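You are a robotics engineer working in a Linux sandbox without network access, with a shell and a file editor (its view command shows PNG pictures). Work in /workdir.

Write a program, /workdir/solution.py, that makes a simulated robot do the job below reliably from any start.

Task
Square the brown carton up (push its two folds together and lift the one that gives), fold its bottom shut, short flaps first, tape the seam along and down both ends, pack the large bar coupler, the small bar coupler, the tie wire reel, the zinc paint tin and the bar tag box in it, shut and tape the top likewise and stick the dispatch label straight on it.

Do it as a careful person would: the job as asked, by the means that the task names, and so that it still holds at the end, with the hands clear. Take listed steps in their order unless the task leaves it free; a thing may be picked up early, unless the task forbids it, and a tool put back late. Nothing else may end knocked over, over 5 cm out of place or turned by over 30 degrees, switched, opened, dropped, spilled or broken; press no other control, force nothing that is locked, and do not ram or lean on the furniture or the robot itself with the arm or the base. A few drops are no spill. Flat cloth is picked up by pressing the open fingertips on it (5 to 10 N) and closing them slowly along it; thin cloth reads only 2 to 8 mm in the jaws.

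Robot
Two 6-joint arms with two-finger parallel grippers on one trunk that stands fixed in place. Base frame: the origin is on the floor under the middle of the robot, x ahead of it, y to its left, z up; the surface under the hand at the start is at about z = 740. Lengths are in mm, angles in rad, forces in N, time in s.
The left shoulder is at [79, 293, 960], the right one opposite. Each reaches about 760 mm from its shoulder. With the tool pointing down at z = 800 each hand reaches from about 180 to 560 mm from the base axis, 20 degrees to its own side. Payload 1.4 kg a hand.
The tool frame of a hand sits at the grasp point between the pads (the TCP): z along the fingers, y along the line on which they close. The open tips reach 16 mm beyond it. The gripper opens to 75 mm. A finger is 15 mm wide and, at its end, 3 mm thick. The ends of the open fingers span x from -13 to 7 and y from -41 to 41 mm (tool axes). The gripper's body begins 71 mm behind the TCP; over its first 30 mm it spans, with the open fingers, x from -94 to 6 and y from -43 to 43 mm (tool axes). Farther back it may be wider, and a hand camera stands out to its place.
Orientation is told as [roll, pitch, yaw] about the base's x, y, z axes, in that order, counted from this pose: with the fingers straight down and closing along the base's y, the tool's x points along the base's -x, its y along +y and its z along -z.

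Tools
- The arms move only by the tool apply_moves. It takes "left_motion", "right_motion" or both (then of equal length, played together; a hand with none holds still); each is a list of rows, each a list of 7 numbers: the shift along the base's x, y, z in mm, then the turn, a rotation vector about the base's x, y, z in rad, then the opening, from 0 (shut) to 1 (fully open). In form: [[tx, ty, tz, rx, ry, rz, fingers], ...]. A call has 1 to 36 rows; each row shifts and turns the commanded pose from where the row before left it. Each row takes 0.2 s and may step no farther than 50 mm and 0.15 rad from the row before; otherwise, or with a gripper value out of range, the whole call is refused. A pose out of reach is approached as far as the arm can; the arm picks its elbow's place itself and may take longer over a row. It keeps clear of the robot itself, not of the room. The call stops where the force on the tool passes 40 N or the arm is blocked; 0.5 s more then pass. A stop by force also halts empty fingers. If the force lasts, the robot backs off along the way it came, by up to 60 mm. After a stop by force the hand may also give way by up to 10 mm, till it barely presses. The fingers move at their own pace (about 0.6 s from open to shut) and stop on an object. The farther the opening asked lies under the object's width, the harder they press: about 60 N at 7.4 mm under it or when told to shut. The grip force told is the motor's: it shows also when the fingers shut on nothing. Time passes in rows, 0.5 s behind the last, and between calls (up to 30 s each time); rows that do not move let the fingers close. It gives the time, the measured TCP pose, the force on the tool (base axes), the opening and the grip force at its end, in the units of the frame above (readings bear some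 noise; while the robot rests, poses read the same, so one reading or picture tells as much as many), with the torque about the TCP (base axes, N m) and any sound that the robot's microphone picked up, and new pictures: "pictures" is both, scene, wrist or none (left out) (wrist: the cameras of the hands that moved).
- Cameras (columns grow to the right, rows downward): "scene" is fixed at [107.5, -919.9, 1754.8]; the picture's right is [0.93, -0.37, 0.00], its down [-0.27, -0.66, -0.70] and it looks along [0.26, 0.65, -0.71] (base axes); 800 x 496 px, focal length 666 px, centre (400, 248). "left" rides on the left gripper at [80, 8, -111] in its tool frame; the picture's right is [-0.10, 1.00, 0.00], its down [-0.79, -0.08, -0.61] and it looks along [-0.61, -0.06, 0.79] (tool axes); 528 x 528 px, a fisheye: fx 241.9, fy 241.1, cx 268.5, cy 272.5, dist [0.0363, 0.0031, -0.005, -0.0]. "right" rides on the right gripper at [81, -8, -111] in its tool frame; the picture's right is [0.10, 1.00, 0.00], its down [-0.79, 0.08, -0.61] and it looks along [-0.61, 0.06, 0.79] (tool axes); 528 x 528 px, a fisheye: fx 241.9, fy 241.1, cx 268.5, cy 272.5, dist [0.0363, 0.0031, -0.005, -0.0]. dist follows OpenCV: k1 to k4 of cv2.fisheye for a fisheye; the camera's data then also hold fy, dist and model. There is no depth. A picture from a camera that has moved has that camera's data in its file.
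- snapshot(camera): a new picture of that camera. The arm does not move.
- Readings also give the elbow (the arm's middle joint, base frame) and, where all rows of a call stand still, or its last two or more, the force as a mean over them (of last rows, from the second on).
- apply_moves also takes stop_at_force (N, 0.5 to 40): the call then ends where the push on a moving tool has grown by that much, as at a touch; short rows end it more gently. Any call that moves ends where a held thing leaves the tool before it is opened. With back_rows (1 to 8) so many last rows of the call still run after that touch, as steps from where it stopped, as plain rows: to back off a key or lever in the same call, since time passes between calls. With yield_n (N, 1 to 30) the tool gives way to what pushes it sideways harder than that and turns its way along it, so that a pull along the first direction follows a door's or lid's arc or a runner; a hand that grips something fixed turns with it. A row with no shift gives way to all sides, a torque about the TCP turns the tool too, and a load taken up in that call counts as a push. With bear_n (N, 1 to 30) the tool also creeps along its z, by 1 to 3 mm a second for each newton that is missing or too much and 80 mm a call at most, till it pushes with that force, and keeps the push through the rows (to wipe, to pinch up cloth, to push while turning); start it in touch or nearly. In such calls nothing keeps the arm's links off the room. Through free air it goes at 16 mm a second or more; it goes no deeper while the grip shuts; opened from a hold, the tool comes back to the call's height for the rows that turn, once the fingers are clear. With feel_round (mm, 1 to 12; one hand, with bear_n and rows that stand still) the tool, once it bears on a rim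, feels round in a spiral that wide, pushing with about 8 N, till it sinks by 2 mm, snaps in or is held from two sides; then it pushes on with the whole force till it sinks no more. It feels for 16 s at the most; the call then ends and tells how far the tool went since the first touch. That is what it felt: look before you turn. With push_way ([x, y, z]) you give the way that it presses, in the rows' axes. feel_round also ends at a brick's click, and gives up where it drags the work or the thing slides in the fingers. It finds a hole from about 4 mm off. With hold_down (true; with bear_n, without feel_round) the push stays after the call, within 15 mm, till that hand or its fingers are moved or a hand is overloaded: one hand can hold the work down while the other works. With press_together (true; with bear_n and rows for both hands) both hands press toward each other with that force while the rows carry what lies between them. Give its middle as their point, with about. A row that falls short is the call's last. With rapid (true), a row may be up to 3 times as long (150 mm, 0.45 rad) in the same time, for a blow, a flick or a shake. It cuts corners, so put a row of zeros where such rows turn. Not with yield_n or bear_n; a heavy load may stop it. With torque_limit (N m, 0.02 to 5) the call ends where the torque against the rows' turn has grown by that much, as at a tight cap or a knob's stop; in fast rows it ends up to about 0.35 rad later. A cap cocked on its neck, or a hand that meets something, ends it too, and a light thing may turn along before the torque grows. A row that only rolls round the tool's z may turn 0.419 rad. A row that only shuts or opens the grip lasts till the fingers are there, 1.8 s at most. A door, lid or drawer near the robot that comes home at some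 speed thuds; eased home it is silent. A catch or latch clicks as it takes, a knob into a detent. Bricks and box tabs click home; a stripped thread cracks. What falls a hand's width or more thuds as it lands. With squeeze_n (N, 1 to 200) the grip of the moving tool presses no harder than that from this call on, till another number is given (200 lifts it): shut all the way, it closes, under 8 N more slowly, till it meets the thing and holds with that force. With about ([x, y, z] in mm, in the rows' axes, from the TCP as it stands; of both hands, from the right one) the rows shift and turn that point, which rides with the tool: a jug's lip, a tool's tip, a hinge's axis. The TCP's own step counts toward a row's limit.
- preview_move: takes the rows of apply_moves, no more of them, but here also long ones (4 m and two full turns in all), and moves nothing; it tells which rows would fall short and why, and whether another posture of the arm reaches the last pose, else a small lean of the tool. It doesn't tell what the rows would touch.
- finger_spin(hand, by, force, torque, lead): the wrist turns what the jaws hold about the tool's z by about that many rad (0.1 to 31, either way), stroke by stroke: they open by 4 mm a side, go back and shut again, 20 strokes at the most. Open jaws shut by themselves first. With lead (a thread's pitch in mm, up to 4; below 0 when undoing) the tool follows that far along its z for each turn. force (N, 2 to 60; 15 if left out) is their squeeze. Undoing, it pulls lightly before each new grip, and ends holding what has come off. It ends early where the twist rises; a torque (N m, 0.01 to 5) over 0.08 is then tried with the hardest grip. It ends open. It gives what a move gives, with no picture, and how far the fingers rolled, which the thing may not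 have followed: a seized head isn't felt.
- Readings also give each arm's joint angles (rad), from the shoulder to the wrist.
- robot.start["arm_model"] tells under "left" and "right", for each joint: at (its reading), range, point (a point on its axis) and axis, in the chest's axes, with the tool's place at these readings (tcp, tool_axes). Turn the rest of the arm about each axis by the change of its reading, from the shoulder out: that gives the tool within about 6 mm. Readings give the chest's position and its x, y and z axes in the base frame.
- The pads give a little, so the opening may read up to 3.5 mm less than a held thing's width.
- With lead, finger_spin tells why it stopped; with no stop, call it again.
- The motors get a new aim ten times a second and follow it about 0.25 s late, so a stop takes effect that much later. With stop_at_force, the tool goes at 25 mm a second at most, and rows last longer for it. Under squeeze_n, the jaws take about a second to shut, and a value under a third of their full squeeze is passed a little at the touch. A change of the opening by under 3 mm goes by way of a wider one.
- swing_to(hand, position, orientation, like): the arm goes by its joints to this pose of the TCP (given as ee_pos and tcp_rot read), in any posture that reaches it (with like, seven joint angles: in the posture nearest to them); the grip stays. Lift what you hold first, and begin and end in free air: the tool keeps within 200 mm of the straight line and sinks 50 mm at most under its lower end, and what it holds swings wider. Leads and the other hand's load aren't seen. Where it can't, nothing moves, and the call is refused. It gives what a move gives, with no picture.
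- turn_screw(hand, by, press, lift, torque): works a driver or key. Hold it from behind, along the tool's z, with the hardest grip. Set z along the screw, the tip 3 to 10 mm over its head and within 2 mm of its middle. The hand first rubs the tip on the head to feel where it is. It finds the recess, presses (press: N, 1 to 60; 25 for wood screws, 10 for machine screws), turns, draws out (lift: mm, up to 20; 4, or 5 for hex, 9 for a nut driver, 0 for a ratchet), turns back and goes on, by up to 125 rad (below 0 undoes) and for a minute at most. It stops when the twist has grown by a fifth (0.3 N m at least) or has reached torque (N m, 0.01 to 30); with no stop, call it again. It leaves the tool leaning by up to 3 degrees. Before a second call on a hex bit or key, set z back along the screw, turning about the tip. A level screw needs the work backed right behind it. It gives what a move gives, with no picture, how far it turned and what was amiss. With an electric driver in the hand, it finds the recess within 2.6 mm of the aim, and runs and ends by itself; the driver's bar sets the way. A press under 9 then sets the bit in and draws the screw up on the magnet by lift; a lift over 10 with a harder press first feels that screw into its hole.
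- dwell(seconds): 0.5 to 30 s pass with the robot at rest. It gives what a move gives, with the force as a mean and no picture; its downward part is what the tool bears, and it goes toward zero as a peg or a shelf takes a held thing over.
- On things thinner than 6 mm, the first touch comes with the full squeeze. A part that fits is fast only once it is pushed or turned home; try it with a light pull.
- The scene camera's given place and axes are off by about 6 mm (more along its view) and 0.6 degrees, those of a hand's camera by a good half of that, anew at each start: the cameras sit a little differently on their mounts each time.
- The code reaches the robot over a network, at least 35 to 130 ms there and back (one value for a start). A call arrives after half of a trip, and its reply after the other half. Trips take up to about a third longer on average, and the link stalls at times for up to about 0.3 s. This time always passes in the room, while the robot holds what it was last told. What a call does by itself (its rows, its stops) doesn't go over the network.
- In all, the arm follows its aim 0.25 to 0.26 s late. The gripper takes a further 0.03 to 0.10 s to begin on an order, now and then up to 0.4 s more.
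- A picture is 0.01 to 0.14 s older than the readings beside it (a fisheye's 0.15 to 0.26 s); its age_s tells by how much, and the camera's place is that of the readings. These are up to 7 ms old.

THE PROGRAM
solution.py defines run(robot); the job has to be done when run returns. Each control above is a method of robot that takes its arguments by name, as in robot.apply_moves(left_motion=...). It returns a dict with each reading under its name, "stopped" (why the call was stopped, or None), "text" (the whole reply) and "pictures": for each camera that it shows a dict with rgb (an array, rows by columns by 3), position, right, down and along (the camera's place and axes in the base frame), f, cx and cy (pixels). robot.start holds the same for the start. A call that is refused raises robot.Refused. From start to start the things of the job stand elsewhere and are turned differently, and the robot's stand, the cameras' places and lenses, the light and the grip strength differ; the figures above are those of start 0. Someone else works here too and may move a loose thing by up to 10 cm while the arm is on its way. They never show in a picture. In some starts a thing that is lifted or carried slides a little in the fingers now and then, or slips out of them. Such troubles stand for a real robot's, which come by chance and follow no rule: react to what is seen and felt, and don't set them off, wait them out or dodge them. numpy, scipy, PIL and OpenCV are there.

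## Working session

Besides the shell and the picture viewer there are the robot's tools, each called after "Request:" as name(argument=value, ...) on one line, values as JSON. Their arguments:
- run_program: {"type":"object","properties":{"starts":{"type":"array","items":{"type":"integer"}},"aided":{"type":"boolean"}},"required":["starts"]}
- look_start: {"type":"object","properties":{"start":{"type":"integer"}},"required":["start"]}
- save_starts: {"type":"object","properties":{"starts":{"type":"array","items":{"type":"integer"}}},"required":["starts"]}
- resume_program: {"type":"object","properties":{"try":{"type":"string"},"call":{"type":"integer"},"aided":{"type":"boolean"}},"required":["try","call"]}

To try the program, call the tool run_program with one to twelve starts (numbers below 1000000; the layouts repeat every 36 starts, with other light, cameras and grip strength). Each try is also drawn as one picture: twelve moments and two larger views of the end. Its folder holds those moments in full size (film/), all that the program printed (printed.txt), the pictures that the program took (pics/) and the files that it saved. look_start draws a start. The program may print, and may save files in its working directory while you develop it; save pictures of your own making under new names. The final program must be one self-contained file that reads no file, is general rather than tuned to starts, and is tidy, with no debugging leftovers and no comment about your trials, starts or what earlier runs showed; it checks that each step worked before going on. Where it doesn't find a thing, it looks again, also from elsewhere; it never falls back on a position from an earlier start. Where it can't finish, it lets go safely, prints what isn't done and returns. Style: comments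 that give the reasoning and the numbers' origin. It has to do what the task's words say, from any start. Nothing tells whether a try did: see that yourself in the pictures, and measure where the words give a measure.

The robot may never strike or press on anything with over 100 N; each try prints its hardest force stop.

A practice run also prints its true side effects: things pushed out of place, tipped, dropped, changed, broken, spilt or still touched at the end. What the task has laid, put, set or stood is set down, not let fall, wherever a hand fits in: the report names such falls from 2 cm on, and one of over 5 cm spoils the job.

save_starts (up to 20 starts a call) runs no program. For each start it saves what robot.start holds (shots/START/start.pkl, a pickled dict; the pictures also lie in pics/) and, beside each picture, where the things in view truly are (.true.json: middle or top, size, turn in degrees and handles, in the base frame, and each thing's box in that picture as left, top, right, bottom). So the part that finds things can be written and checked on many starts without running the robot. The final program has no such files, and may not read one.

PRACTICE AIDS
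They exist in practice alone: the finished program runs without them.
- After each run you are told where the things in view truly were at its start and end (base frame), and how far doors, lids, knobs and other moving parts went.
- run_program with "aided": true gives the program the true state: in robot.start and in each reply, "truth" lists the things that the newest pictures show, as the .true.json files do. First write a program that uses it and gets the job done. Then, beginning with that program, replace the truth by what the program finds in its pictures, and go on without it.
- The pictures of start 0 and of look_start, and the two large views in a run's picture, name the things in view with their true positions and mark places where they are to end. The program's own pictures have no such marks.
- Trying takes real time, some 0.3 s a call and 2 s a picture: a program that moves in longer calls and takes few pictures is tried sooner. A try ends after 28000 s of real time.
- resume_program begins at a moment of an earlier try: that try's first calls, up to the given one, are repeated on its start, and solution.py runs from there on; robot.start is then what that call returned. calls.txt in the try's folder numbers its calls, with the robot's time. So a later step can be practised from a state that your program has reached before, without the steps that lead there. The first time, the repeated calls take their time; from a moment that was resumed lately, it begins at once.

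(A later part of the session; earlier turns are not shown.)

```bash
cd /workdir; cat src/50_vision.py src/55_calibrate.py
```

```text
# ---------------------------------------------------------------------------------------------
# Seeing
# ---------------------------------------------------------------------------------------------

# Warmth and greenness (see tint) of each material, and how far they stray. A camera's colour
# cast shifts all tints alike; it is measured on the card and taken off.
TINTS = {"card": ((0.48, 0.06), (0.2, 0.1)), "bench": ((-0.085, 0.03), (0.075, 0.06)),
         "yellow": ((1.35, 0.52), (0.6, 0.3)), "brass": ((0.72, 0.25), (0.38, 0.15)),
         "blue": ((-0.7, -0.02), (0.5, 0.15)), "green": ((-0.25, 0.45), (0.3, 0.36)),
         "steel": ((0.06, 0.005), (0.135, 0.09)), "red": ((0.95, -0.38), (0.6, 0.28)),
         "tape": ((1.0, 0.13), (0.45, 0.15)), "grey": ((-0.07, 0.01), (0.24, 0.1)),
         "brown": ((0.68, 0.07), (0.48, 0.14))}  # card in any shade, bare or taped


def tint(rgb):
    """Warmth (red over blue), greenness and brightness as logarithms, so that exposure and
    shading change the last alone."""
    red, green, blue = np.moveaxis(np.log(rgb + 8.0), -1, 0)
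    return np.stack([red - blue, green - (red + blue) / 2, (red + green + blue) / 3], -1)


def likeness(colours, material):
    """From 0 to 1, how much the colours look like the material. Brightness is counted from the
    bench's, and matters for black and white alone."""
    if material == "black":
        return likeness(colours, "grey") * np.clip(-4 * colours[..., 2] - 1.6, 0, 1)
    if material == "white":
        return likeness(colours, "steel") * np.clip(5 * colours[..., 2], 0, 1)
    centre, spread = TINTS[material]
    return np.clip(2 - 2 * norm((colours[..., :2] - centre) / spread), 0, 1)


def ray_hits(prism, origin, directions):
    """How far along each ray the prism begins; infinite for those that miss it."""
    sides = unit(np.roll(prism.outline, -1, 0) - prism.outline)[:, ::-1] * vec(1, -1)
    normals = np.vstack([np.c_[sides, np.zeros(len(sides))], UP, -UP])
    reach = np.r_[(sides * prism.outline).sum(1), prism.half, prism.half]
    slope = directions @ prism.frame.axes @ normals.T + 1e-12
    crossing = (reach - normals @ prism.frame.local(origin)) / slope
    enter = np.where(slope < 0, crossing, 0).max(-1)
    return np.where(enter < np.where(slope > 0, crossing, np.inf).min(-1), enter, np.inf)


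class View:
    """A picture, and how the arms stood when it was taken."""

    def __init__(self, rig, camera, picture):
        self.camera, self.lens = camera, picture
        self.rgb = np.ascontiguousarray(picture["rgb"])
        self.given = Frame(vec(*picture["position"]), Rotation.from_matrix(
            np.column_stack([picture[axis] for axis in ("right", "down", "along")])).as_matrix())
        self.stance = {arm.name: (arm.read[None], arm.effort[None], arm.gap) for arm in rig.arms}
        colours = tint(cv2.resize(self.rgb, None, fx=0.25, fy=0.25, interpolation=cv2.INTER_AREA))
        card = colours[(likeness(colours, "card") > 0.2) & (colours[..., 2] > 4.3)]
        if len(card) > rig.casts.get(camera, (200,))[0]:  # the more card in view, the surer
            rig.casts[camera] = len(card), np.median(card[:, :2], 0) - TINTS["card"][0]
        self.cast = vec(*rig.casts.get(camera, (0, (0, 0)))[1], 0)
        bench = colours[(likeness(colours - self.cast, "bench") > 0.9) & (colours[..., 2] > 4.3)]
        self.cast[2] = np.median(bench[:, 2]) if len(bench) > 200 else 4.9
        self.frame = self.robot_balls = None
        self.place(rig)

    def place(self, rig):
        """Work out where the camera and the arms truly were, by the present calibration."""
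        self.frame = self.given.child(rig.scene_faults[:3], rotation(rig.scene_faults[3:]))
        balls = []
        for arm in rig.arms:
            read, effort, gap = self.stance[arm.name]
            balls += [group[0] for group in arm.balls(arm.true_joints(read, effort), gap)]
            if arm.name == self.camera:
                self.frame = hand_cameras(arm, [self], arm.faults)[0]
        balls = np.vstack(balls)
        self.robot_balls = balls[norm(balls[:, :3] - self.frame.origin) > 60]

    def project(self, points):
        local, lens = self.frame.local(points), self.lens
        if lens.get("model") == "fisheye":
            off = norm(local[..., :2]) + 1e-9
            angle = np.minimum(np.arctan2(off, local[..., 2]), 1.6)
            scale = angle * np.polyval([*lens["dist"][::-1], 1], angle ** 2) / off
        else:
            scale = 1 / np.maximum(local[..., 2], 1)
        return (local[..., :2] * scale[..., None] * vec(lens["f"], lens.get("fy", lens["f"]))
                + vec(lens["cx"], lens["cy"]))

    def colours(self, pixels):
        pixels = pixels.astype(np.float32)
        rgb = cv2.remap(self.rgb, pixels[..., 0], pixels[..., 1], cv2.INTER_LINEAR,
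                        borderMode=cv2.BORDER_REPLICATE)
        return tint(rgb.astype(np.float32)) - self.cast.astype(np.float32)

    def covers(self, pixels):
        inside = ((pixels > 3) & (pixels < np.array(self.rgb.shape[1::-1]) - 4)).all(-1)
        if self.lens.get("model") == "fisheye":  # it is black outside a circle
            inside &= norm(pixels - vec(self.lens["cx"], self.lens["cy"])) < 262
        return inside

    def sees(self, points, others=()):
        """Which points lie in the picture and behind neither the robot nor the `others`."""
        rays = points - self.frame.origin
        depth, rays = norm(rays), unit(rays)
        seen = self.covers(self.project(points))
        centres = self.robot_balls[:, :3] - self.frame.origin
        along = rays @ centres.T
        seen &= ~((norm(centres) ** 2 - along ** 2 < (1.1 * self.robot_balls[:, 3] + 3) ** 2)
                  & (along > 0) & (along < depth[..., None])).any(-1)
        for prism in (*others, *TRUNK):
            seen &= ray_hits(prism, self.frame.origin, rays) > depth
        return seen

    def outline(self, prisms, others, spacing):
        """Points on the outline that the prisms together show: the prism of each, its place on
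        that prism, its pixel and the outward direction in the picture."""
        owners, spots, points, outward = [], [], [], []
        for index, prism in enumerate(prisms):
            eye, ring = prism.frame.local(self.frame.origin), prism.outline
            step, to_eye = np.roll(ring, -1, 0) - ring, eye[:2] - ring
            facing = step[:, 1] * to_eye[:, 0] > step[:, 0] * to_eye[:, 1]
            top, foot = (np.c_[ring, np.full(len(ring), z)] for z in (prism.half, -prism.half))
            rim = np.r_[facing != np.roll(facing, 1), facing != (eye[2] > prism.half),
                        facing != (eye[2] < -prism.half)]
            starts = np.vstack([foot, top, foot])[rim]
            edges = np.vstack([top, np.roll(top, -1, 0), np.roll(foot, -1, 0)])[rim] - starts
            counts = np.round(norm(edges) / spacing).astype(int)
            shares = np.concatenate([(np.arange(n) + 0.5) / max(n, 1) for n in [0, *counts]])
            edges = np.repeat(edges, counts, 0)
            local = np.repeat(starts, counts, 0) + shares[:, None] * edges
            normal = unit(np.cross(edges, local - eye))
            normal *= np.sign((normal * local).sum(1))[:, None]
            owners.append(np.full(len(local), index))
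            spots.append(local)
            points.append(prism.frame.world(local))
            outward.append(normal @ prism.frame.axes.T)
        owners, spots, points, outward = map(np.concatenate, (owners, spots, points, outward))
        keep = self.sees(points, others)
        pixel_size = norm(points - self.frame.origin)[:, None] / self.lens["f"]
        for prism, pixels in itertools.product(prisms, (0.7, 3.0)):
            keep[keep] = np.isinf(ray_hits(
                prism, self.frame.origin,
                (points + pixels * pixel_size * outward - self.frame.origin)[keep]))
        pixels = self.project(points[keep])
        return (owners[keep], spots[keep], pixels,
                unit(self.project((points + outward)[keep]) - pixels))


def card_edges(colours):
    """How much each profile (a row of colours, half a pixel apart) steps from card to other."""
    warmth = np.clip(colours[..., 0], -0.15, 0.6)
    inside = np.roll(gaussian_filter1d(warmth, 2, axis=1), 5, 1) > 0.28
    return -gaussian_filter1d(warmth, 2, axis=1, order=1) * inside / 0.018


def any_edges(colours):
    """The same for a step of any kind. Steps of tint count more, as shadows make none."""
    return norm(gaussian_filter1d(colours, 1.6, axis=1, order=1) * vec(2, 3, 1)) / 0.025


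def robust_step(residuals, x, spread, scale):
    """One Gauss-Newton step with Cauchy weights and a prior of `spread` around zero.
    It returns the new x and the information that the residuals alone hold."""
    base = residuals(x)
    slopes = np.stack([(residuals(x + d) - base) / d.sum() for d in np.diag(spread * 1e-3)], -1)
    step, information = np.zeros(len(x)), np.zeros((len(x), len(x)))
    for _ in range(4):
        weights = 1 / (1 + ((base + slopes @ step) / scale) ** 2)
        information = slopes.T @ (weights[:, None] * slopes)
        step = -np.linalg.solve(information + np.diag(spread ** -2.0),
                                slopes.T @ (weights * base) + x / spread ** 2)
    return x + step, information


@dataclass(frozen=True)
class Fit:
    x: np.ndarray
    information: np.ndarray
    support: float  # the share of the outline that lies on an edge in the pictures
    count: int  # of so many points in all


def fit(views, model, spread, reach, edges=card_edges, others=(), spacing=9.0):
    """Vary x so that the outline of the prisms model(x) lies on edges in the views. The edges are
    looked for within `reach` mm at first, then ever more narrowly."""
    spread = np.array(spread, float)
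    x, information, hits = np.zeros(len(spread)), np.zeros((len(spread),) * 2), np.zeros(0)
    for width in np.geomspace(reach, 2.5, 3 + int(2 * math.log2(reach / 2.5))):
        prisms, matches, hits = model(x), [], []
        for view in views:
            owners, spots, pixels, normals = view.outline(prisms, others, spacing)
            if not len(owners):
                continue
            span = max(2.0, width * view.lens["f"] / norm(prisms[0].frame.local(view.frame.origin)))
            offsets = np.arange(-math.ceil(span) - 4, math.ceil(span) + 4.1, 0.5)
            strength = edges(view.colours(pixels[:, None] + offsets[:, None] * normals[:, None]))
            peak = (strength > np.roll(strength, 1, 1)) & (strength >= np.roll(strength, -1, 1))
            merit = np.minimum(strength, 3) * peak * (1 - 0.5 * (offsets / span) ** 2)
            pick = (merit * (np.abs(offsets) <= span)).argmax(1)
            before, at, after = (strength[np.arange(len(pick)), pick + i] for i in (-1, 0, 1))
            found = (at > 1) & (pick > 0)
            offset = offsets[pick] + 0.25 * (after - before) / (2 * at - before - after + 1e-6)
            matches.append((view, owners[found], spots[found], normals[found] * 2 / span,
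                            (pixels + offset[:, None] * normals)[found]))
            hits.append(found & (np.abs(offset) < span))
        hits = np.concatenate(hits + [[]])
        if hits.sum() < 6:
            break

        def residuals(trial):
            frames = [prism.frame for prism in model(trial)]
            origins, axes = np.array([f.origin for f in frames]), np.array([f.axes for f in frames])
            return np.concatenate([
                ((v.project(origins[own] + (axes[own] @ on[..., None])[..., 0]) - edge) * n).sum(1)
                for v, own, on, n, edge in matches])
        x, information = robust_step(residuals, x, spread, 0.6)
    return Fit(x, information, hits.sum() / max(len(hits), 20), len(hits))


def hand_cameras(arm, views, faults):
    """Where a hand's camera truly was for these views, if the arm has these faults."""
    read, effort = (np.vstack([view.stance[arm.name][i] for view in views]) for i in (0, 1))
    told, skew = Posture(arm.side, read), rotation(faults[15:18])
    return [tool.child((view.given.origin - tcp) @ axes + faults[12:15],
                       skew @ axes.T @ view.given.axes)
            for view, tcp, axes, tool in zip(views, told.tcp, told.axes,
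                                             arm.tools(arm.true_joints(read, effort, faults), faults))]


def look(rig, *cameras):
    return [View(rig, camera, rig.robot.snapshot(camera=camera)["pictures"][camera])
            for camera in cameras]


def nearest(views, point, count):
    """The views that show the place best."""
    return sorted(views, key=lambda view: (not view.sees(point[None])[0],
                                           norm(view.frame.origin - point) / view.lens["f"]))[:count]


class Plan:
    """A grid over the bench, onto which views are laid as if seen from above."""

    def __init__(self, views, low, high, cell, others=()):
        self.views, self.cell, self.others = views, cell, others
        self.xy = np.stack(np.meshgrid(*(np.arange(a, b, cell) for a, b in zip(low, high)),
                                       indexing="ij"), -1)

    def evidence(self, height, *materials):
        """For each cell, the share of the views that show one of the materials at this height.
        Near and steep views count most."""
        points = np.dstack([self.xy, np.full(self.xy.shape[:2], height)])
        coarse, total, weights = points[1::3, 1::3], 0, 1e-6
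        for view in nearest(self.views, coarse.mean((0, 1)), 12):
            rays = view.frame.origin - coarse
            weight = view.sees(coarse, self.others) * np.clip(
                view.lens["f"] * rays[..., 2] / norm(rays) ** 2, 0, 0.6) ** 2
            weight = cv2.resize(weight, self.xy.shape[1::-1], interpolation=cv2.INTER_NEAREST)
            colours = cv2.blur(view.colours(view.project(points)), (2, 2), anchor=(0, 0))
            colours = cv2.blur(colours, (2, 2), anchor=(1, 1))
            total = total + weight * np.max([likeness(colours, m) for m in materials], 0)
            weights = weights + weight
        return total / weights

    def match(self, patches, yaws, allowed=True):
        """Where a pattern fits best. Each patch is a prism, placed about the origin, and the
        materials that are to show within it but not on a rim around it.
        It returns the score (1 at best), x, y and yaw."""
        layers = []
        for prism, *materials in patches:
            rim = min(30, 0.5 * prism.extent[:2].min())
            reach = (norm(prism.frame.origin[:2]) + norm(prism.extent[:2]) + rim) // self.cell + 1
            offsets = np.stack(np.mgrid[-reach:reach + 1, -reach:reach + 1], -1) * self.cell
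            height = prism.frame.origin[2]
            layers.append((prism, rim, np.dstack([offsets, np.full(offsets.shape[:2], height)]),
                           self.evidence(height, *materials).astype(np.float32)))
        best = (-np.inf, 0, 0, 0)
        for yaw in yaws:
            scores = 0
            for prism, rim, offsets, evidence in layers:
                beyond = prism.distance(offsets @ rz(yaw))
                within = np.clip(0.5 - beyond / self.cell, 0, 1)
                around = (1 - within) * (beyond < rim)
                scores = scores + allowed / len(layers) * cv2.filter2D(
                    evidence, -1, within / within.sum() - around / around.sum(),
                    borderType=cv2.BORDER_CONSTANT)
            cell = np.unravel_index(scores.argmax(), scores.shape)
            best = max(best, (float(scores[cell]), *self.xy[cell], yaw))
        return best


def patch(height, length, width=None, at=(0, 0)):
    """A level rectangle, or without a width a disc, at this height above the bench."""
    frame = Frame(vec(*at[:2], BENCH + height), np.eye(3))
    return block("", frame, (length, width, 99)) if width else rod("", frame, length, 99)
# ---------------------------------------------------------------------------------------------
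# Calibrating on the flat carton
# ---------------------------------------------------------------------------------------------

SCENE_SPREAD = vec(6, 6, 10, 0.01, 0.01, 0.01)  # the task gives 6 mm and 0.6 degrees
VIEW_SCATTER = vec(0.7, 0.7, 0.7, 0.003, 0.003, 0.003)  # play in the joints, blur of the edges
WORKPLACE = ((0, -900), (950, 550))  # all that the arms can reach, and a little more


@dataclass(frozen=True)
class Sighting:
    """The carton's frame in the frame of one view's camera, and weights for its errors."""
    view: View
    frame: Frame
    weights: np.ndarray


def spot_flat_carton(views):
    """The flat carton, to a centimetre or so: a card-coloured rectangle of its size."""
    outline = patch(10, 2 * (LONG_RIM + FLAP), LENGTH + WIDTH)
    score, x, y, yaw = Plan(views, *WORKPLACE, 6).match([(outline, "card")], range(-90, 90, 3))
    return Carton(x, y, yaw) if score > 0.45 else None


def sight(rig, view, reach):
    """Fit the carton to one view in all six degrees of freedom."""
    frame, prisms = rig.carton.frame, rig.carton.prisms()

    def moved(x):
        new = frame.child(x[:3], rotation(x[3:]))
        return [replace(prism, frame=new.child(frame.local(prism.frame.origin),
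                                               frame.axes.T @ prism.frame.axes))
                for prism in prisms]
    result = fit([view], moved, [reach] * 3 + [reach / 600] * 3, reach)
    if result.support < 0.6 or result.count < 40:
        return None
    found = frame.child(result.x[:3], rotation(result.x[3:]))
    # Neighbouring points of an edge err alike, so six of them count as one.
    loose = np.diag([1e-4] * 3 + [1.0] * 3)
    scatter = np.linalg.inv(result.information + loose) * 1.5 + np.diag(VIEW_SCATTER ** 2)
    return Sighting(view, Frame(view.frame.local(found.origin), view.frame.axes.T @ found.axes),
                    np.linalg.cholesky(np.linalg.inv(scatter)).T)


def adjust(rig, sightings):
    """Find the faults of arms and cameras with which all sightings put the carton in one place.
    It returns the sightings that then fit within three times their expected scatter."""
    if not sightings:
        return []
    carton, n = rig.carton, len(FAULT_SPREAD)
    groups = [[s for s in sightings if s.view.camera == camera]
              for camera in ("left", "right", "scene")]

    def placed(x):
        return replace(carton, x=carton.x + x[-3], y=carton.y + x[-2], yaw=carton.yaw + x[-1])

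    def residuals(x):
        cameras = []
        for i, arm in enumerate(rig.arms):
            if groups[i]:
                cameras += hand_cameras(arm, [s.view for s in groups[i]],
                                        USUAL_FAULTS + x[i * n:i * n + n])
        cameras += [s.view.given.child(x[-9:-6], rotation(x[-6:-3])) for s in groups[2]]
        frame, ordered = placed(x).frame, sum(groups, [])
        found = [camera.child(s.frame.origin, s.frame.axes) for camera, s in zip(cameras, ordered)]
        errors = np.c_[frame.local(np.array([f.origin for f in found])),
                       turn_between(frame.axes, np.array([f.axes for f in found])) @ frame.axes]
        return np.concatenate([s.weights @ error for s, error in zip(ordered, errors)])

    x = np.r_[rig.left.faults - USUAL_FAULTS, rig.right.faults - USUAL_FAULTS,
              rig.scene_faults, ZERO]
    for scale in (8, 2.5):
        x, _ = robust_step(residuals, x, np.r_[FAULT_SPREAD, FAULT_SPREAD, SCENE_SPREAD,
                                               50, 50, 10], scale)
    rig.left.faults, rig.right.faults = USUAL_FAULTS + x[:n], USUAL_FAULTS + x[n:2 * n]
    rig.scene_faults = x[-9:-3]
    misfit = np.sqrt((residuals(x).reshape(-1, 6) ** 2).mean(1))
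    rig.note(placed(x))
    return list(itertools.compress(sum(groups, []), misfit < 3))


def vantages(rig, arm, target, berth, aside=0):
    """Random aims, with their joint angles, from which the hand's camera sees the target. Given
    `aside`, they lie so far to the arm's own side of it, which keeps the two arms apart."""
    draw, aims = rig.random.uniform, []
    for _ in range(1500):
        axes = pointing(-arm.side * draw(-50, 100), draw(15, 90), draw(-150, 150))
        near = target + vec(draw(-100, 100), arm.side * draw(aside - 110, 170), draw(0, 100))
        aim = Aim(near - draw(110, 300) * axes[:, 2], axes, arm.aim.gap if arm.load else 0)
        # The fingers hide what lies far to their side of the camera's view.
        sight_line = unit(aim.tool.local(target) - HAND_BODY[-1, :3])
        if (abs(sight_line[1]) < 0.5 and -0.3 < sight_line[0] < 0.15
                and (not aside or arm.side * (aim.point - target)[1] > aside)):
            aims.append(aim)
    q, spare = arm.solve(aims)
    good = np.flatnonzero(spare > 0.2)
    good = good[rig.gauge(arm, beside=not aside)(q[good], 0) > berth] if len(good) else good
    if not len(good):
        raise Setback(f"the {arm.name} camera cannot get a view")
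    return [aims[i] for i in good], q[good]


def tour(rig, arm, count, berth):
    """Views of the carton with joint angles as unlike as can be: only then can the offsets of the
    six joints be told apart."""
    aims, q = vantages(rig, arm, rig.carton.frame.origin, berth, aside=110)
    here, weights = arm.true_joints()[0], vec(2, 2, 1.5, 1, 1.2, 0.5)
    chosen, ordered = [], []
    for _ in range(count):
        chosen.append(norm((q[:, None] - np.vstack([here, *q[chosen]])) * weights).min(1).argmax())
    while chosen:  # always on to the nearest one
        chosen.sort(key=lambda i: -np.abs(q[i] - here).max())
        here = q[chosen[-1]]
        ordered.append(aims[chosen.pop()])
    return ordered


def calibrate(rig, views):
    """Calibrate on the flat carton. It adds to `views` those that it takes."""
    # Until the things are found, keep above the tallest of them everywhere, and away from the
    # instruction board, which stands a hand's width behind the carton.
    rig.fixtures = [block("things", Frame(BENCH * UP, np.eye(3)), (3e3, 3e3, 2 * SIZES[FEEDER][2]))]
    rig.things = {}
    carton = spot_flat_carton(views)
    if carton is None:
        rig.travel({arm: vantages(rig, arm, vec(400, 0, BENCH), 80, 110)[0][0] for arm in rig.arms})
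        raise Setback("no flat carton is to be seen")
    rig.fixtures.append(block("board", rig.note(carton).ground.child((370, 0, 150)), (240, 520, 320)))
    sightings = []
    for count, berth, reach in ((4, 50, 45), (6, 20, 20)):  # the second round can go nearer
        new = []
        for aims in zip(*[tour(rig, arm, count, berth) for arm in rig.arms]):
            rig.travel(dict(zip(rig.arms, aims)), berth)
            new += look(rig, "left", "right")
        new += look(rig, "scene")
        views += new
        sightings += filter(None, (sight(rig, view, reach) for view in new))
        good = [sighting.view for sighting in adjust(rig, sightings)]
        for arm in rig.arms:  # this fails, too, if someone has moved the carton meanwhile
            fits = [view in good for view in new if view.camera == arm.name]
            if np.mean(fits) < 0.6 or not any(view in good for view in new[-3:-1]):
                raise Setback("the views of the carton do not agree")
    for view in views:
        view.place(rig)
```

```bash
cd /workdir; cat src/57_survey.py src/60_square.py src/90_run.py; cat dev/b.py dev/tail.py dev/dry.py; cat dev/stubs.py
```

```text
# ---------------------------------------------------------------------------------------------
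# Finding the things
# ---------------------------------------------------------------------------------------------

# What each thing looks like from above. A cut at half height lies within the thing's outline
# from wherever it is seen.
PATTERNS = {
    TAGS: [(patch(15, 75, 45), "yellow")],
    SMALL: [(patch(13, 50, 30), "brass")],
    LARGE: [(patch(16, 60, 37), "steel")],
    TIN: [(patch(40, 52), "steel"), (patch(20, 52), "steel", "green"), (patch(5, 52), "green")],
    REEL: [(patch(30, 56), "blue"), (patch(30, 56), "blue", "white")],
    FEEDER: [(patch(37, 118, 120), "black", "white"), (patch(10, 118, 120), "black"),
             (patch(75, 114, 76, (LABEL_LEAD, 0)), "white")],
    GUN: [(patch(29, 128, 24), "red"), (patch(29, 108, at=TAPE_ROLL), "tape", "red")],
}


def find_bench(rig, views):
    """The bench top is the rectangle around the bench-coloured patch that holds the carton."""
    plan = Plan(views, (0, -1100), (1200, 800), 8)
    bare = (plan.evidence(BENCH, "bench") - plan.evidence(BENCH, "black") > 0.4).astype(np.uint8)
    _, labels = cv2.connectedComponents(cv2.morphologyEx(bare, cv2.MORPH_OPEN, np.ones((3, 3))))
    around = labels[norm(plan.xy - rig.carton.frame.origin[:2]) < 350]
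    counts = np.bincount(around[around > 0], minlength=labels.max() + 1)
    if counts.max() < 300:
        raise Setback("the bench is not to be seen")
    cells = plan.xy[counts[labels] > 0.2 * counts.max()]
    (x, y), size, yaw = cv2.minAreaRect(cells.astype(np.float32))
    if size[0] > size[1]:
        size, yaw = size[::-1], yaw + 90
    return block("bench", Frame(vec(x, y, BENCH), rz(wrap(yaw, 180))), (*size, 999))


def find_board(rig, views):
    """The instruction board, 420 by 300 mm, stands behind the carton and leans back."""
    carton = rig.carton
    middle = carton.frame(0, 60, -300)[:2]
    plan = Plan(views, middle - 450, middle + 450, 6, carton.prisms())
    score, x, y, yaw = plan.match([(patch(3, 60, 420), "steel")],
                                  carton.yaw + np.arange(-45, 46, 3), norm(plan.xy - middle) < 200)
    foot = Frame(vec(x, y, BENCH), rz(yaw)).child((-30, 0, 0), ry(20))
    return [block("board", foot.child((30, 0, 150)), (60, 440, 320))] if score > 0.15 else []


def search(rig, views, name, middle, reach):
    """The thing, if the views show it on the bench within `reach` of `middle`."""
    others = [prism for thing in rig.things.values() if thing.name != name
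              for prism in thing.prisms()]
    corners, middle = rig.bench.frame.world(BOX_CORNERS * rig.bench.extent)[:, :2], middle[:2]
    span = reach + max(norm(p.frame.origin[:2]) + norm(p.extent[:2]) for p, *_ in PATTERNS[name])
    plan = Plan(views, np.maximum(corners.min(0), middle - span) - 30,
                np.minimum(corners.max(0), middle + span) + 30, 3 if name in GOODS else 5,
                [prism for prism in others if prism.distance(vec(*middle, BENCH)) < span + 150])
    points = np.dstack([plan.xy, np.full(plan.xy.shape[:2], BENCH + 10)])
    allowed = (rig.bench.distance(points) < 20) & (norm(plan.xy - middle) < reach)
    for board in rig.fixtures:  # its pictures are not the things
        allowed &= (np.abs(board.frame.local(points)[..., :2] - (200, 0)) > (240, 230)).any(-1)
    yaws = {REEL: [0], TIN: [0], GUN: range(0, 360, 4), FEEDER: range(0, 360, 5)}
    score, x, y, yaw = plan.match(PATTERNS[name], yaws.get(name, range(0, 180, 6)), allowed)

    def placed(change):
        return Thing(name, x + change[0], y + change[1], wrap(yaw + change[2]))
    result = fit(nearest(views, vec(x, y, BENCH), 5), lambda change: placed(change).prisms(),
                 (5, 5, 6), *((10, card_edges) if name == GUN else (6, any_edges)), others, 6.0)
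    print(f"  search {name} {score:.2f} {result.support:.2f} {result.count}", result.x)  # DEV
    return placed(result.x) if score > 0.25 and result.support > 0.55 else None


def look_afresh(rig, target):
    """Views of a place from somewhere else, by the hand on whose side of the carton it lies."""
    arm = rig.left if target[1] > rig.carton.y - 50 else rig.right
    aims, _ = vantages(rig, arm, target, 30)
    rig.travel({arm: max(aims[:4], key=lambda aim: -aim.axes[2, 2])})  # a steep one
    return look(rig, arm.name, "scene")


def locate(rig, name, views, middle=None, reach=140):
    """Find a thing where it was last seen or, as someone may move it by 100 mm, around there."""
    middle = rig.things[name].frame.origin if middle is None else middle
    for more in (0, 0, 100, 300, 600):
        thing = search(rig, views, name, middle, reach + more)
        if thing:
            return rig.note(thing)
        views = look_afresh(rig, middle)
    raise Setback(f"the {name} is not to be seen")


class Shadowgraph:
    """Where a view shows card, on a screen that stands in the carton and faces the camera."""
    CELL, HALF = 7, 50

    def __init__(self, view, middle, others):
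        ray = middle - view.frame.origin
        right = unit(np.cross(ray, UP))
        self.frame = Frame(view.frame.origin, np.c_[right, np.cross(unit(ray), right), unit(ray)])
        self.depth = norm(ray)
        rows, columns = np.mgrid[-self.HALF:self.HALF + 1, -self.HALF:self.HALF + 1] * self.CELL
        points = self.frame.world(np.dstack([columns, rows, np.full(rows.shape, self.depth)]))
        colours = view.colours(view.project(points))
        self.seen = view.sees(points, others)
        self.card = self.seen & (likeness(colours, "brown") > 0.3)

    def shadow(self, plates):
        local = self.frame.local(plates)
        cells = local[..., :2] / np.maximum(local[..., 2:], 20) * self.depth / self.CELL + self.HALF
        canvas = np.zeros(self.seen.shape, np.uint8)
        for outline in np.round(cells * 8).astype(np.int32):
            cv2.fillConvexPoly(canvas, outline, 1, shift=3)
        return self.seen & (canvas > 0)


def match_carton(rig, views, guess, hinges=(0,) * 5):
    """The carton like `guess` that the views show, and how well they show it (1 at best).
    `hinges` says by how much its corner and its upper flaps may differ from the guess."""
    others = [prism for name, thing in rig.things.items() if name in (GUN, FEEDER)
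              for prism in thing.prisms()]
    screens = [Shadowgraph(view, guess.frame.origin, others) for view in views]
    plate = np.array([(0, 1, 1), (0, -1, 1), (0, -1, -1), (0, 1, -1)])

    def shadows(carton):
        plates = np.array([prism.frame.world(plate * prism.extent) for prism in carton.prisms()])
        return [(screen.shadow(plates), screen.card) for screen in screens]

    def merit(change):
        return sum(2 * (shadow & card).sum() - shadow.sum()
                   for shadow, card in shadows(guess.changed(change))) - 8 * norm(change / spread) ** 2

    # Keep the best of many random changes and draw new ones around them, ever nearer.
    spread = vec(45, 45, 15, *hinges) + 1e-3
    best = [(merit(0 * spread), 0 * spread)]
    for width in np.geomspace(1, 0.08, 10):
        tries = [best[i % len(best)][1] + rig.random.normal(0, width * spread) for i in range(32)]
        best = sorted(best + [(merit(x), x) for x in tries], key=lambda pair: -pair[0])[:4]
    rough = guess.changed(best[0][1])
    result = fit(views, lambda x: rough.changed(x).prisms(), spread / 5, 10, others=others)
    carton = rough.changed(result.x)
    both = either = 0
    for shadow, card in shadows(carton):
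        near = cv2.dilate(shadow.astype(np.uint8), np.ones((13, 13))) > 0
        both, either = both + (shadow & card).sum(), either + (shadow | card & near).sum()
    print(f"  match {both / max(either, 200):.2f} {result.support:.2f} {result.count}", vec(carton.x, carton.y, carton.yaw, carton.corner, *carton.upper), result.x[:4])  # DEV
    return carton, min(both / max(either, 200), result.support)


def locate_carton(rig, views, hinges=(0,) * 5, *guesses):
    """Fit the carton to the views: as it is known, or as the best of the guesses."""
    for _ in range(4):
        carton, quality = max((match_carton(rig, views, guess, hinges)
                               for guess in guesses or [rig.carton]), key=lambda pair: pair[1])
        if quality > 0.7:
            return rig.note(carton)
        views = look_afresh(rig, rig.carton.frame.origin)
    raise Setback("the carton does not look as it should")


def survey(rig):
    """Calibrate, then find the bench and all that is on it."""
    views = look(rig, "scene", "left", "right")
    calibrate(rig, views)
    rig.bench, rig.fixtures = find_bench(rig, views), find_board(rig, views)
    # The plainest things come first, so that their places are ruled out for the others.
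    for name in (GUN, FEEDER, TAGS, REEL, TIN, SMALL, LARGE):
        side = vec(0, -380 if name == GUN else 420, 0)
        locate(rig, name, views, rig.carton.ground.origin + side, 300)
# ---------------------------------------------------------------------------------------------
# Squaring the carton up
# ---------------------------------------------------------------------------------------------

def line_up(rig, relook, way, choices, arms, cost=None, **rules):
    """Bring the hands to the beginning of the best way(arm, *choice) and look from there. It
    returns each arm's choice, once the thing that relook(views) finds has stayed in its place."""
    choices = list(choices)
    for _ in range(4):
        chosen = {arm: rig.best(arm, partial(way, arm), choices, cost, **rules) for arm in arms}
        rig.travel({arm: way(arm, *chosen[arm])[0] for arm in arms})
        relook(look(rig, *[arm.name for arm in arms]))
        if all(norm(way(arm, *chosen[arm])[0].point - arm.aim.point) < 12 for arm in arms):
            return chosen
    raise Setback("the thing does not stay in its place")


def at_fold(carton, arm, along, pitch, corner=None, raised=0.0, push=0.0):
    """The shut fingertips in the groove of the left or the right fold of the lying carton.

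    Between the two folds lies a crease that stays on the bench. The right fold rises about it
    as the corner opens; the left one can be `raised` about it."""
    corner = carton.corner if corner is None else corner
    crease = carton.ground.child((along, WIDTH / 2 * cos(carton.corner) - LENGTH / 2, 0))
    left = crease(0, LENGTH * cos(raised) - 1, LENGTH * sin(raised))
    right = crease(0, 3 - WIDTH * cos(corner), CARD + WIDTH * sin(corner))
    # Leaning by 33 degrees, the fingers meet the card with the very edge of their tips.
    lean = -33 - 0.6 * raised if arm.side > 0 else 33 + 0.1 * corner
    return Aim(left if arm.side > 0 else right, crease.axes @ rx(lean) @ ry(-pitch) @ DOWNWARD,
               force=arm.side * push * unit(right - left))


FOLD_CHOICES = list(itertools.product((-24, -12, 0, 12, 24), (0, 5, 10, 15, 20, 28)))
AT_CARTON = {"ignore": ("carton",), "touch": ("bench",), "beside": False}


def squaring_way(carton, arm, along, pitch):
    """The poses of squaring in outline, to judge the room by."""
    hold = partial(at_fold, carton, arm, along, pitch)
    beside = hold().shifted(carton.ground.axes @ vec(0, 11 * arm.side, 0))
    return [beside.shifted(55 * UP), beside, hold(push=15), hold(45, push=6), hold(90, 0, 5),
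            hold(90, 50, 2), hold(78).shifted(carton.ground.axes @ vec(0, 60 * arm.side, 30))][:7 - (arm.side > 0)]


def squaring_room(rig, carton, arm, ignore=()):
    ways = [squaring_way(carton, arm, along, pitch) for along, pitch in FOLD_CHOICES
            if pitch in (10, 20)]
    return rig.rate(arm, ways, **{**AT_CARTON, "ignore": ("carton", *ignore)}).max()


def room_around(rig, carton, ignore=()):
    """How far the carton keeps from the other things."""
    spots = np.array(list(itertools.product((0,), np.linspace(-1, 1, 7), np.linspace(-1, 1, 4))))
    points = np.vstack([prism.frame.world(spots * prism.extent) for prism in carton.prisms()])
    return min(shape.distance(points).min() for shape in rig.obstacles(("carton", *ignore)))


def slide_flat(rig):
    """If the hands cannot get at both folds, take the flat carton by its side edges and slide it
    to the nearest place where they can. It returns whether that was needed."""
    def workable(carton, room):
        return all(squaring_room(rig, carton, arm, GOODS) > room for arm in rig.arms[::-1])

    def on_the_way(change, share):
        return rig.carton.changed(share * np.r_[change, [0] * 5])

    if workable(rig.carton, 8):
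        return False
    changes = sorted(itertools.product(range(-120, 181, 20), range(-60, 181, 15), range(-40, 56, 5)),
                     key=lambda change: norm(change * vec(1, 1, 2)))
    tight = min(room_around(rig, rig.carton), 12) - 4
    change = next((change for change in changes
                   if abs(on_the_way(change, 1).yaw) < 25
                   and rig.bench.distance(on_the_way(change, 1).ground.origin) < -110
                   and all(room_around(rig, on_the_way(change, s)) > tight for s in (1, 0.6, 0.3))
                   and workable(on_the_way(change, 1), 14)), None)
    if change is None:
        raise Setback("there is no place where both hands reach the folds")
    goal = on_the_way(change, 1)

    def hold(carton, arm, along, pitch, roll, out=0):
        return Aim(carton.ground(along, arm.side * ((LENGTH + WIDTH) / 2 + 2 + out), 4),
                   carton.ground.axes @ rx(-15 * arm.side) @ ry(-pitch) @ DOWNWARD
                   @ rz(-arm.side * roll))

    def way(arm, *choice):
        beside = hold(rig.carton, arm, *choice, 10)
        return [beside.shifted(60 * UP), beside, hold(goal, arm, *choice, 8)]

    chosen = line_up(rig, partial(locate_carton, rig), way,
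                     itertools.product(range(-120, 121, 20), (0, 15, 30, 45), (0, 45, 90)),
                     rig.arms, lambda along, pitch, roll: abs(along) / 12 + (pitch + roll) / 20,
                     **AT_CARTON)
    rig.move({arm: way(arm, *chosen[arm])[:2] for arm in rig.arms})
    ways = {arm: [] for arm in rig.arms}
    change = goal.x - rig.carton.x, goal.y - rig.carton.y, goal.yaw - rig.carton.yaw
    # 4 N hold it well, and are less than half of what would make it buckle.
    for share, push in ((0, 0), (0, 4), (0.5, 4), (1, 4), (1, 0)):
        aims = {arm: hold(on_the_way(change, share), arm, *chosen[arm]) for arm in rig.arms}
        for arm, aim in aims.items():
            ways[arm].append(aim.but(force=push * unit(aims[rig.other(arm)].point - aim.point)))
    rig.move(ways, 45)
    rig.note(goal)
    rig.move({arm: way(arm, *chosen[arm])[1::-1] for arm in rig.arms})
    locate_carton(rig, look(rig, "left", "right"))
    return True


def unfold(rig, hold, height):
    """Push the folds of the flat carton together and lift the right one until it gives.
    The folds are 7 mm thick, so the tips take their heights from a touch of the bench."""
    left, right = rig.arms
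    outward = {arm: rig.carton.ground.axes[:, 1] * arm.side for arm in rig.arms}

    def level(arm, out, z, force=ZERO):
        return hold[arm]().but(point=vec(*(hold[arm]().point + out * outward[arm])[:2], z),
                               force=force)

    rig.move({arm: [level(arm, 11, BENCH + 55), level(arm, 11, BENCH + 8)] for arm in rig.arms})
    rig.move({arm: [level(arm, 11, BENCH + 2), level(arm, 11, BENCH + 2, -3 * UP)]
              for arm in rig.arms}, 25)
    floor = {arm: arm.tool(*TIP)[2] for arm in rig.arms}
    z = floor[right] + height
    for out in (11, 8, 5):
        rig.move({left: [level(left, out - 2, floor[left], -UP)], right: [level(right, out, z)]}, 25)
        z += floor[right] + height - right.tool(*TIP)[2]
    for push, lift in ((3, 0), (6, 0), (6, 25), (9, 25), (12, 25), (15, 25), (18, 25), (21, 25)):
        rig.move({left: [level(left, 0, floor[left], -push * outward[left] - 3 * UP)] * 4,
                  right: [level(right, 0, z + lift,
                                -push * outward[right] + (lift > 0) * (0.5 - 0.075 * push) * UP)]},
                 25)
        if -right.lag @ outward[right] - left.lag @ outward[left] > 25:
            raise Setback("a fingertip slipped off its fold")
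        if right.tool(*TIP)[2] > floor[right] + height + 16:
            return 11
    raise Setback("the fold does not give")


def square_up(rig):
    """Open the flat carton, and bend its corners past square so that they stay near it."""
    for _ in range(3):
        if rig.carton.corner > 8 or not slide_flat(rig):
            break
    loose = (0 if rig.carton.corner < 8 else 10, 0, 0, 0, 0)
    chosen = line_up(rig, lambda views: locate_carton(rig, views, loose),
                     lambda arm, *choice: squaring_way(rig.carton, arm, *choice), FOLD_CHOICES,
                     rig.arms, lambda along, pitch: abs(along) / 6 + abs(pitch - 8) / 1.5,
                     **AT_CARTON)
    carton = rig.carton
    hold = {arm: partial(at_fold, carton, arm, *chosen[arm]) for arm in rig.arms}
    corner = unfold(rig, hold, 7.5)
    corners = np.linspace(corner, 90, 12)[1:]
    rig.move({arm: [hold[arm](c, 0, np.interp(c, (11, 20, 35, 70), (11, 8, 6, 4))) for c in corners]
              for arm in rig.arms}, 45)
    # Let go now, the corners would spring back to 27 degrees; bent to their end at 135 they rest
    # near 80. Raising the left fold does that without the carton leaning over the things.
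    angles = [*np.linspace(0, 50, 11), *np.linspace(45, 1, 8)]
    inward = -carton.ground.axes[:, 1]
    rig.move({rig.right: [hold[rig.right](90).but(force=-5 * UP)],
              rig.left: [hold[rig.left](90, a).but(force=(2.5 - a / 50) * inward
                                                   + (0 < i < 11) * (1.5 - a / 100) * UP)
                         for i, a in enumerate(angles)]}, 75)
    fold = hold[rig.right](78)
    rig.move({rig.left: [hold[rig.left]().shifted(35 * UP - 12 * inward)],
              rig.right: [fold.but(force=-0.5 * UP), fold.shifted(20 * UP + 30 * inward),
                          fold.shifted(30 * UP + 60 * inward)]}, 45)
    middle = carton.ground(0, WIDTH / 2 * (cos(carton.corner) - cos(79)), 0)
    rig.note(replace(carton, x=middle[0], y=middle[1], corner=79))
    locate_carton(rig, look(rig, "scene", "left", "right"), (15, 0, 0, 0, 0))
    if rig.carton.corner < 68:
        raise Setback(f"the corners sprang back to {rig.carton.corner:.0f} degrees")
# ---------------------------------------------------------------------------------------------
# The job
# ---------------------------------------------------------------------------------------------

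STEPS = (("survey", survey), ("square", square_up),)


def run(robot):
    rig = Rig(robot)
    for _, step in STEPS:
        step(rig)
#!/usr/bin/env python3
"""b.py final | b.py [-x extra.py] [-r rundir step] [-u upto] [-v]"""
import sys,glob,pickle,zlib,base64
a=sys.argv[1:]
s='\n\n'.join(open(f).read() for f in sorted(glob.glob('/workdir/src/*.py')))
if 'final' not in a:
    s+=open('/workdir/dev/tail.py').read()
    if '-v' in a: s+='VERBOSE=True\n'
    if '-u' in a: s+=f'UPTO={a[a.index("-u")+1]}\n'
    if '-r' in a:
        i=a.index('-r');cp=pickle.load(open(f'/workdir/runs/{a[i+1]}/log.pkl','rb'))['cps'][int(a[i+2])]
        s+=f'RESUME={base64.b64encode(zlib.compress(pickle.dumps(cp)))!r}\n';print('resume',a[i+1],'call',cp[1])
    if '-x' in a: s+=open(a[a.index('-x')+1]).read()
open('/workdir/solution.py','w').write(s);compile(s,'solution.py','exec')


# ---- development harness (never part of the final file) ----
import io, os, pickle, sys, time, traceback, base64, zlib
np.set_printoptions(precision=1, suppress=True, linewidth=220)
def I(v): return ','.join(f'{x:.0f}' for x in v)
class _P(pickle.Pickler):
    def persistent_id(s,o):
        if isinstance(o,Tap): return '@robot'
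        if isinstance(o,type) and globals().get(o.__name__) is o and o.__module__==Rig.__module__: return o.__name__
def _dumps(o):
    f=io.BytesIO();_P(f).dump(o);return f.getvalue()
def _loads(b,robot=None):
    u=pickle.Unpickler(io.BytesIO(b));u.persistent_load=lambda k:robot if k=='@robot' else globals()[k];return u.load()
TRUTH={}
class Tap:
    def __init__(s,robot,n=0):
        s._r=robot;s.start=robot.start;s.Refused=robot.Refused;s.n=n;s.log=[];s.last=robot.start;s.pics=0;s.note(robot.start)
    def note(s,o):
        for t in o.get('truth') or []: TRUTH[t['name'].replace('brown carton ','')]=dict(t,call=s.n)
        if 'left_ee_pos' in o: s.last=o
        odd={x:y for x,y in o.items() if x not in('stopped','text','time_s','truth','pictures','chest position','chest axes','arm_model','taken') and not x.startswith(('left_','right_')) and 'joints allow' not in x}
        if odd or o.get('stopped'): print('   **',s.n,o.get('stopped') or '',str(odd)[:260])
    def __getattr__(s,k):
        def f(**a):
            o=getattr(s._r,k)(**a);s.n+=1;s.pics+=len(o.get('pictures') or ());s.note(o);return o
        return f
VERBOSE=False;VIEWS=[];FRIC=[];RESUME=None;HOOK=None;UPTO=99;RIG=None
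_play=Rig.play
def _play2(s,tracks,**k):
    before={a:a.sent for a in tracks}
    _play(s,tracks,**k)
    for a,(q,e,g) in tracks.items(): FRIC.append((a.name,s.robot.n,np.vstack([before[a],a.commands(q,e)+a.trim])[-12:],a.read,e[-1]))
Rig.play=_play2
def tell(rig,*arms,tag=''):
    for a in arms or rig.arms: print(f' {rig.robot.n} {tag} {a.name[0]} at',I(a.tool(*a.aim.at)),'lag',I(a.lag),I(np.degrees(turn_between(a.aim.axes,a.tool.axes))),'F',I(rig.robot.last[a.name+'_wrist_force']),f'gap {a.gap:.1f}')
_move=Rig.move
def _move2(s,ways,*a,**k):
    _move(s,ways,*a,**k)
    if VERBOSE: tell(s,*ways,tag=sys._getframe(1).f_code.co_name)
Rig.move=_move2
_vi=View.__init__
def _vi2(s,rig,camera,picture):
    _vi(s,rig,camera,picture)
    VIEWS.append(dict(camera=camera,call=rig.robot.n,pos=np.array(picture['position']),sum=int(s.rgb[::7,::7].sum()),rig=_dumps(rig),truth=dict(TRUTH)))
View.__init__=_vi2
def hinges():
    return ' '.join(f"{''.join(w[0] for w in n.split())}={t['now']:.0f}{'' if t['call']>=RIG.robot.n-3 else '?'}" for n,t in sorted(TRUTH.items(),key=lambda a:a[0].split()[::-1]) if 'now' in t)
def peek(*cams):
    look(RIG,*(cams or['scene']));c=TRUTH.get('brown carton',{});print('      truth',c.get('centre'),c.get('yaw'),c.get('tilt'),hinges())
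def run(robot):
    global RIG
    so=sys.stdout;sys.stdout=f=open('out.txt','w');cps={};t0=time.time()
    try:
        if RESUME:
            first,n,blob,tr=pickle.loads(zlib.decompress(base64.b64decode(RESUME)));TRUTH.update(tr);tap=Tap(robot,n);rig=_loads(blob,tap)
            for k,v in Rig(Tap(type('S',(),dict(start=robot.start if 'left_ee_pos' in robot.start else robot.dwell(seconds=.5),Refused=Exception)))).__dict__.items(): rig.__dict__.setdefault(k,v)
            tap.n+='left_ee_pos' not in robot.start
        else: first=0;tap=Tap(robot);rig=Rig(tap)
        RIG=rig
        for i in range(first,min(UPTO,len(STEPS))+1):
            cps[i]=(i,tap.n,_dumps(rig),dict(TRUTH))
            print(f'== {i}',STEPS[i][0] if i<len(STEPS) else 'END','call',tap.n,'t',tap.last.get('time_s'),'pics',tap.pics,'cpu %.0f wall %.0f'%(time.process_time(),time.time()-t0));f.flush()
            if HOOK: HOOK(rig,i)
            if i<min(UPTO,len(STEPS)): STEPS[i][1](rig)
    except Setback as e:
        print('SETBACK',e,[f'{x.name}:{x.lineno}' for x in traceback.extract_tb(e.__traceback__)[1:]]);tell(rig);peek('left','right','scene')
    except Exception: traceback.print_exc(file=f)
    finally:
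        pickle.dump(dict(cps=cps,views=VIEWS,fric=FRIC,truth=TRUTH),open('log.pkl','wb'));f.close();sys.stdout=so
# dry run of the steps on the stored layouts, perception stubbed out:  dry.py first last layouts...
exec(open('/workdir/dev/off.py').read())
look=lambda rig,*c:[]
def locate_carton(rig,views,hinges=None,*g): return rig.note(g[0]) if g else rig.carton
def locate(rig,name,*a,**k): return rig.things[name]
def unfold(rig,hold,h):
    rig.move({a:[hold[a](11,0,11)] for a in rig.arms});return 11
if os.path.exists('/workdir/dev/stubs.py'): exec(open('/workdir/dev/stubs.py').read())
if __name__=='__main__':
  for n in [int(a) for a in sys.argv[3:]] or range(36):
    rig=layout(n);o=[];t0=time.time()
    for name,step in STEPS[int(sys.argv[1]):int(sys.argv[2])+1]:
        try: step(rig);c=rig.carton;o.append(f"{rig.robot.last['time_s']:.0f}s")
        except Setback as e: o.append(f"{name} FAILS {e} "+' '.join(f'{x.name}:{x.lineno}' for x in traceback.extract_tb(e.__traceback__)[1:4]));break
    c=rig.carton;print(n,*o,I([c.x,c.y,c.yaw]),'cpu %.0f'%(time.time()-t0),flush=True)cat: dev/stubs.py: No such file or directory
```

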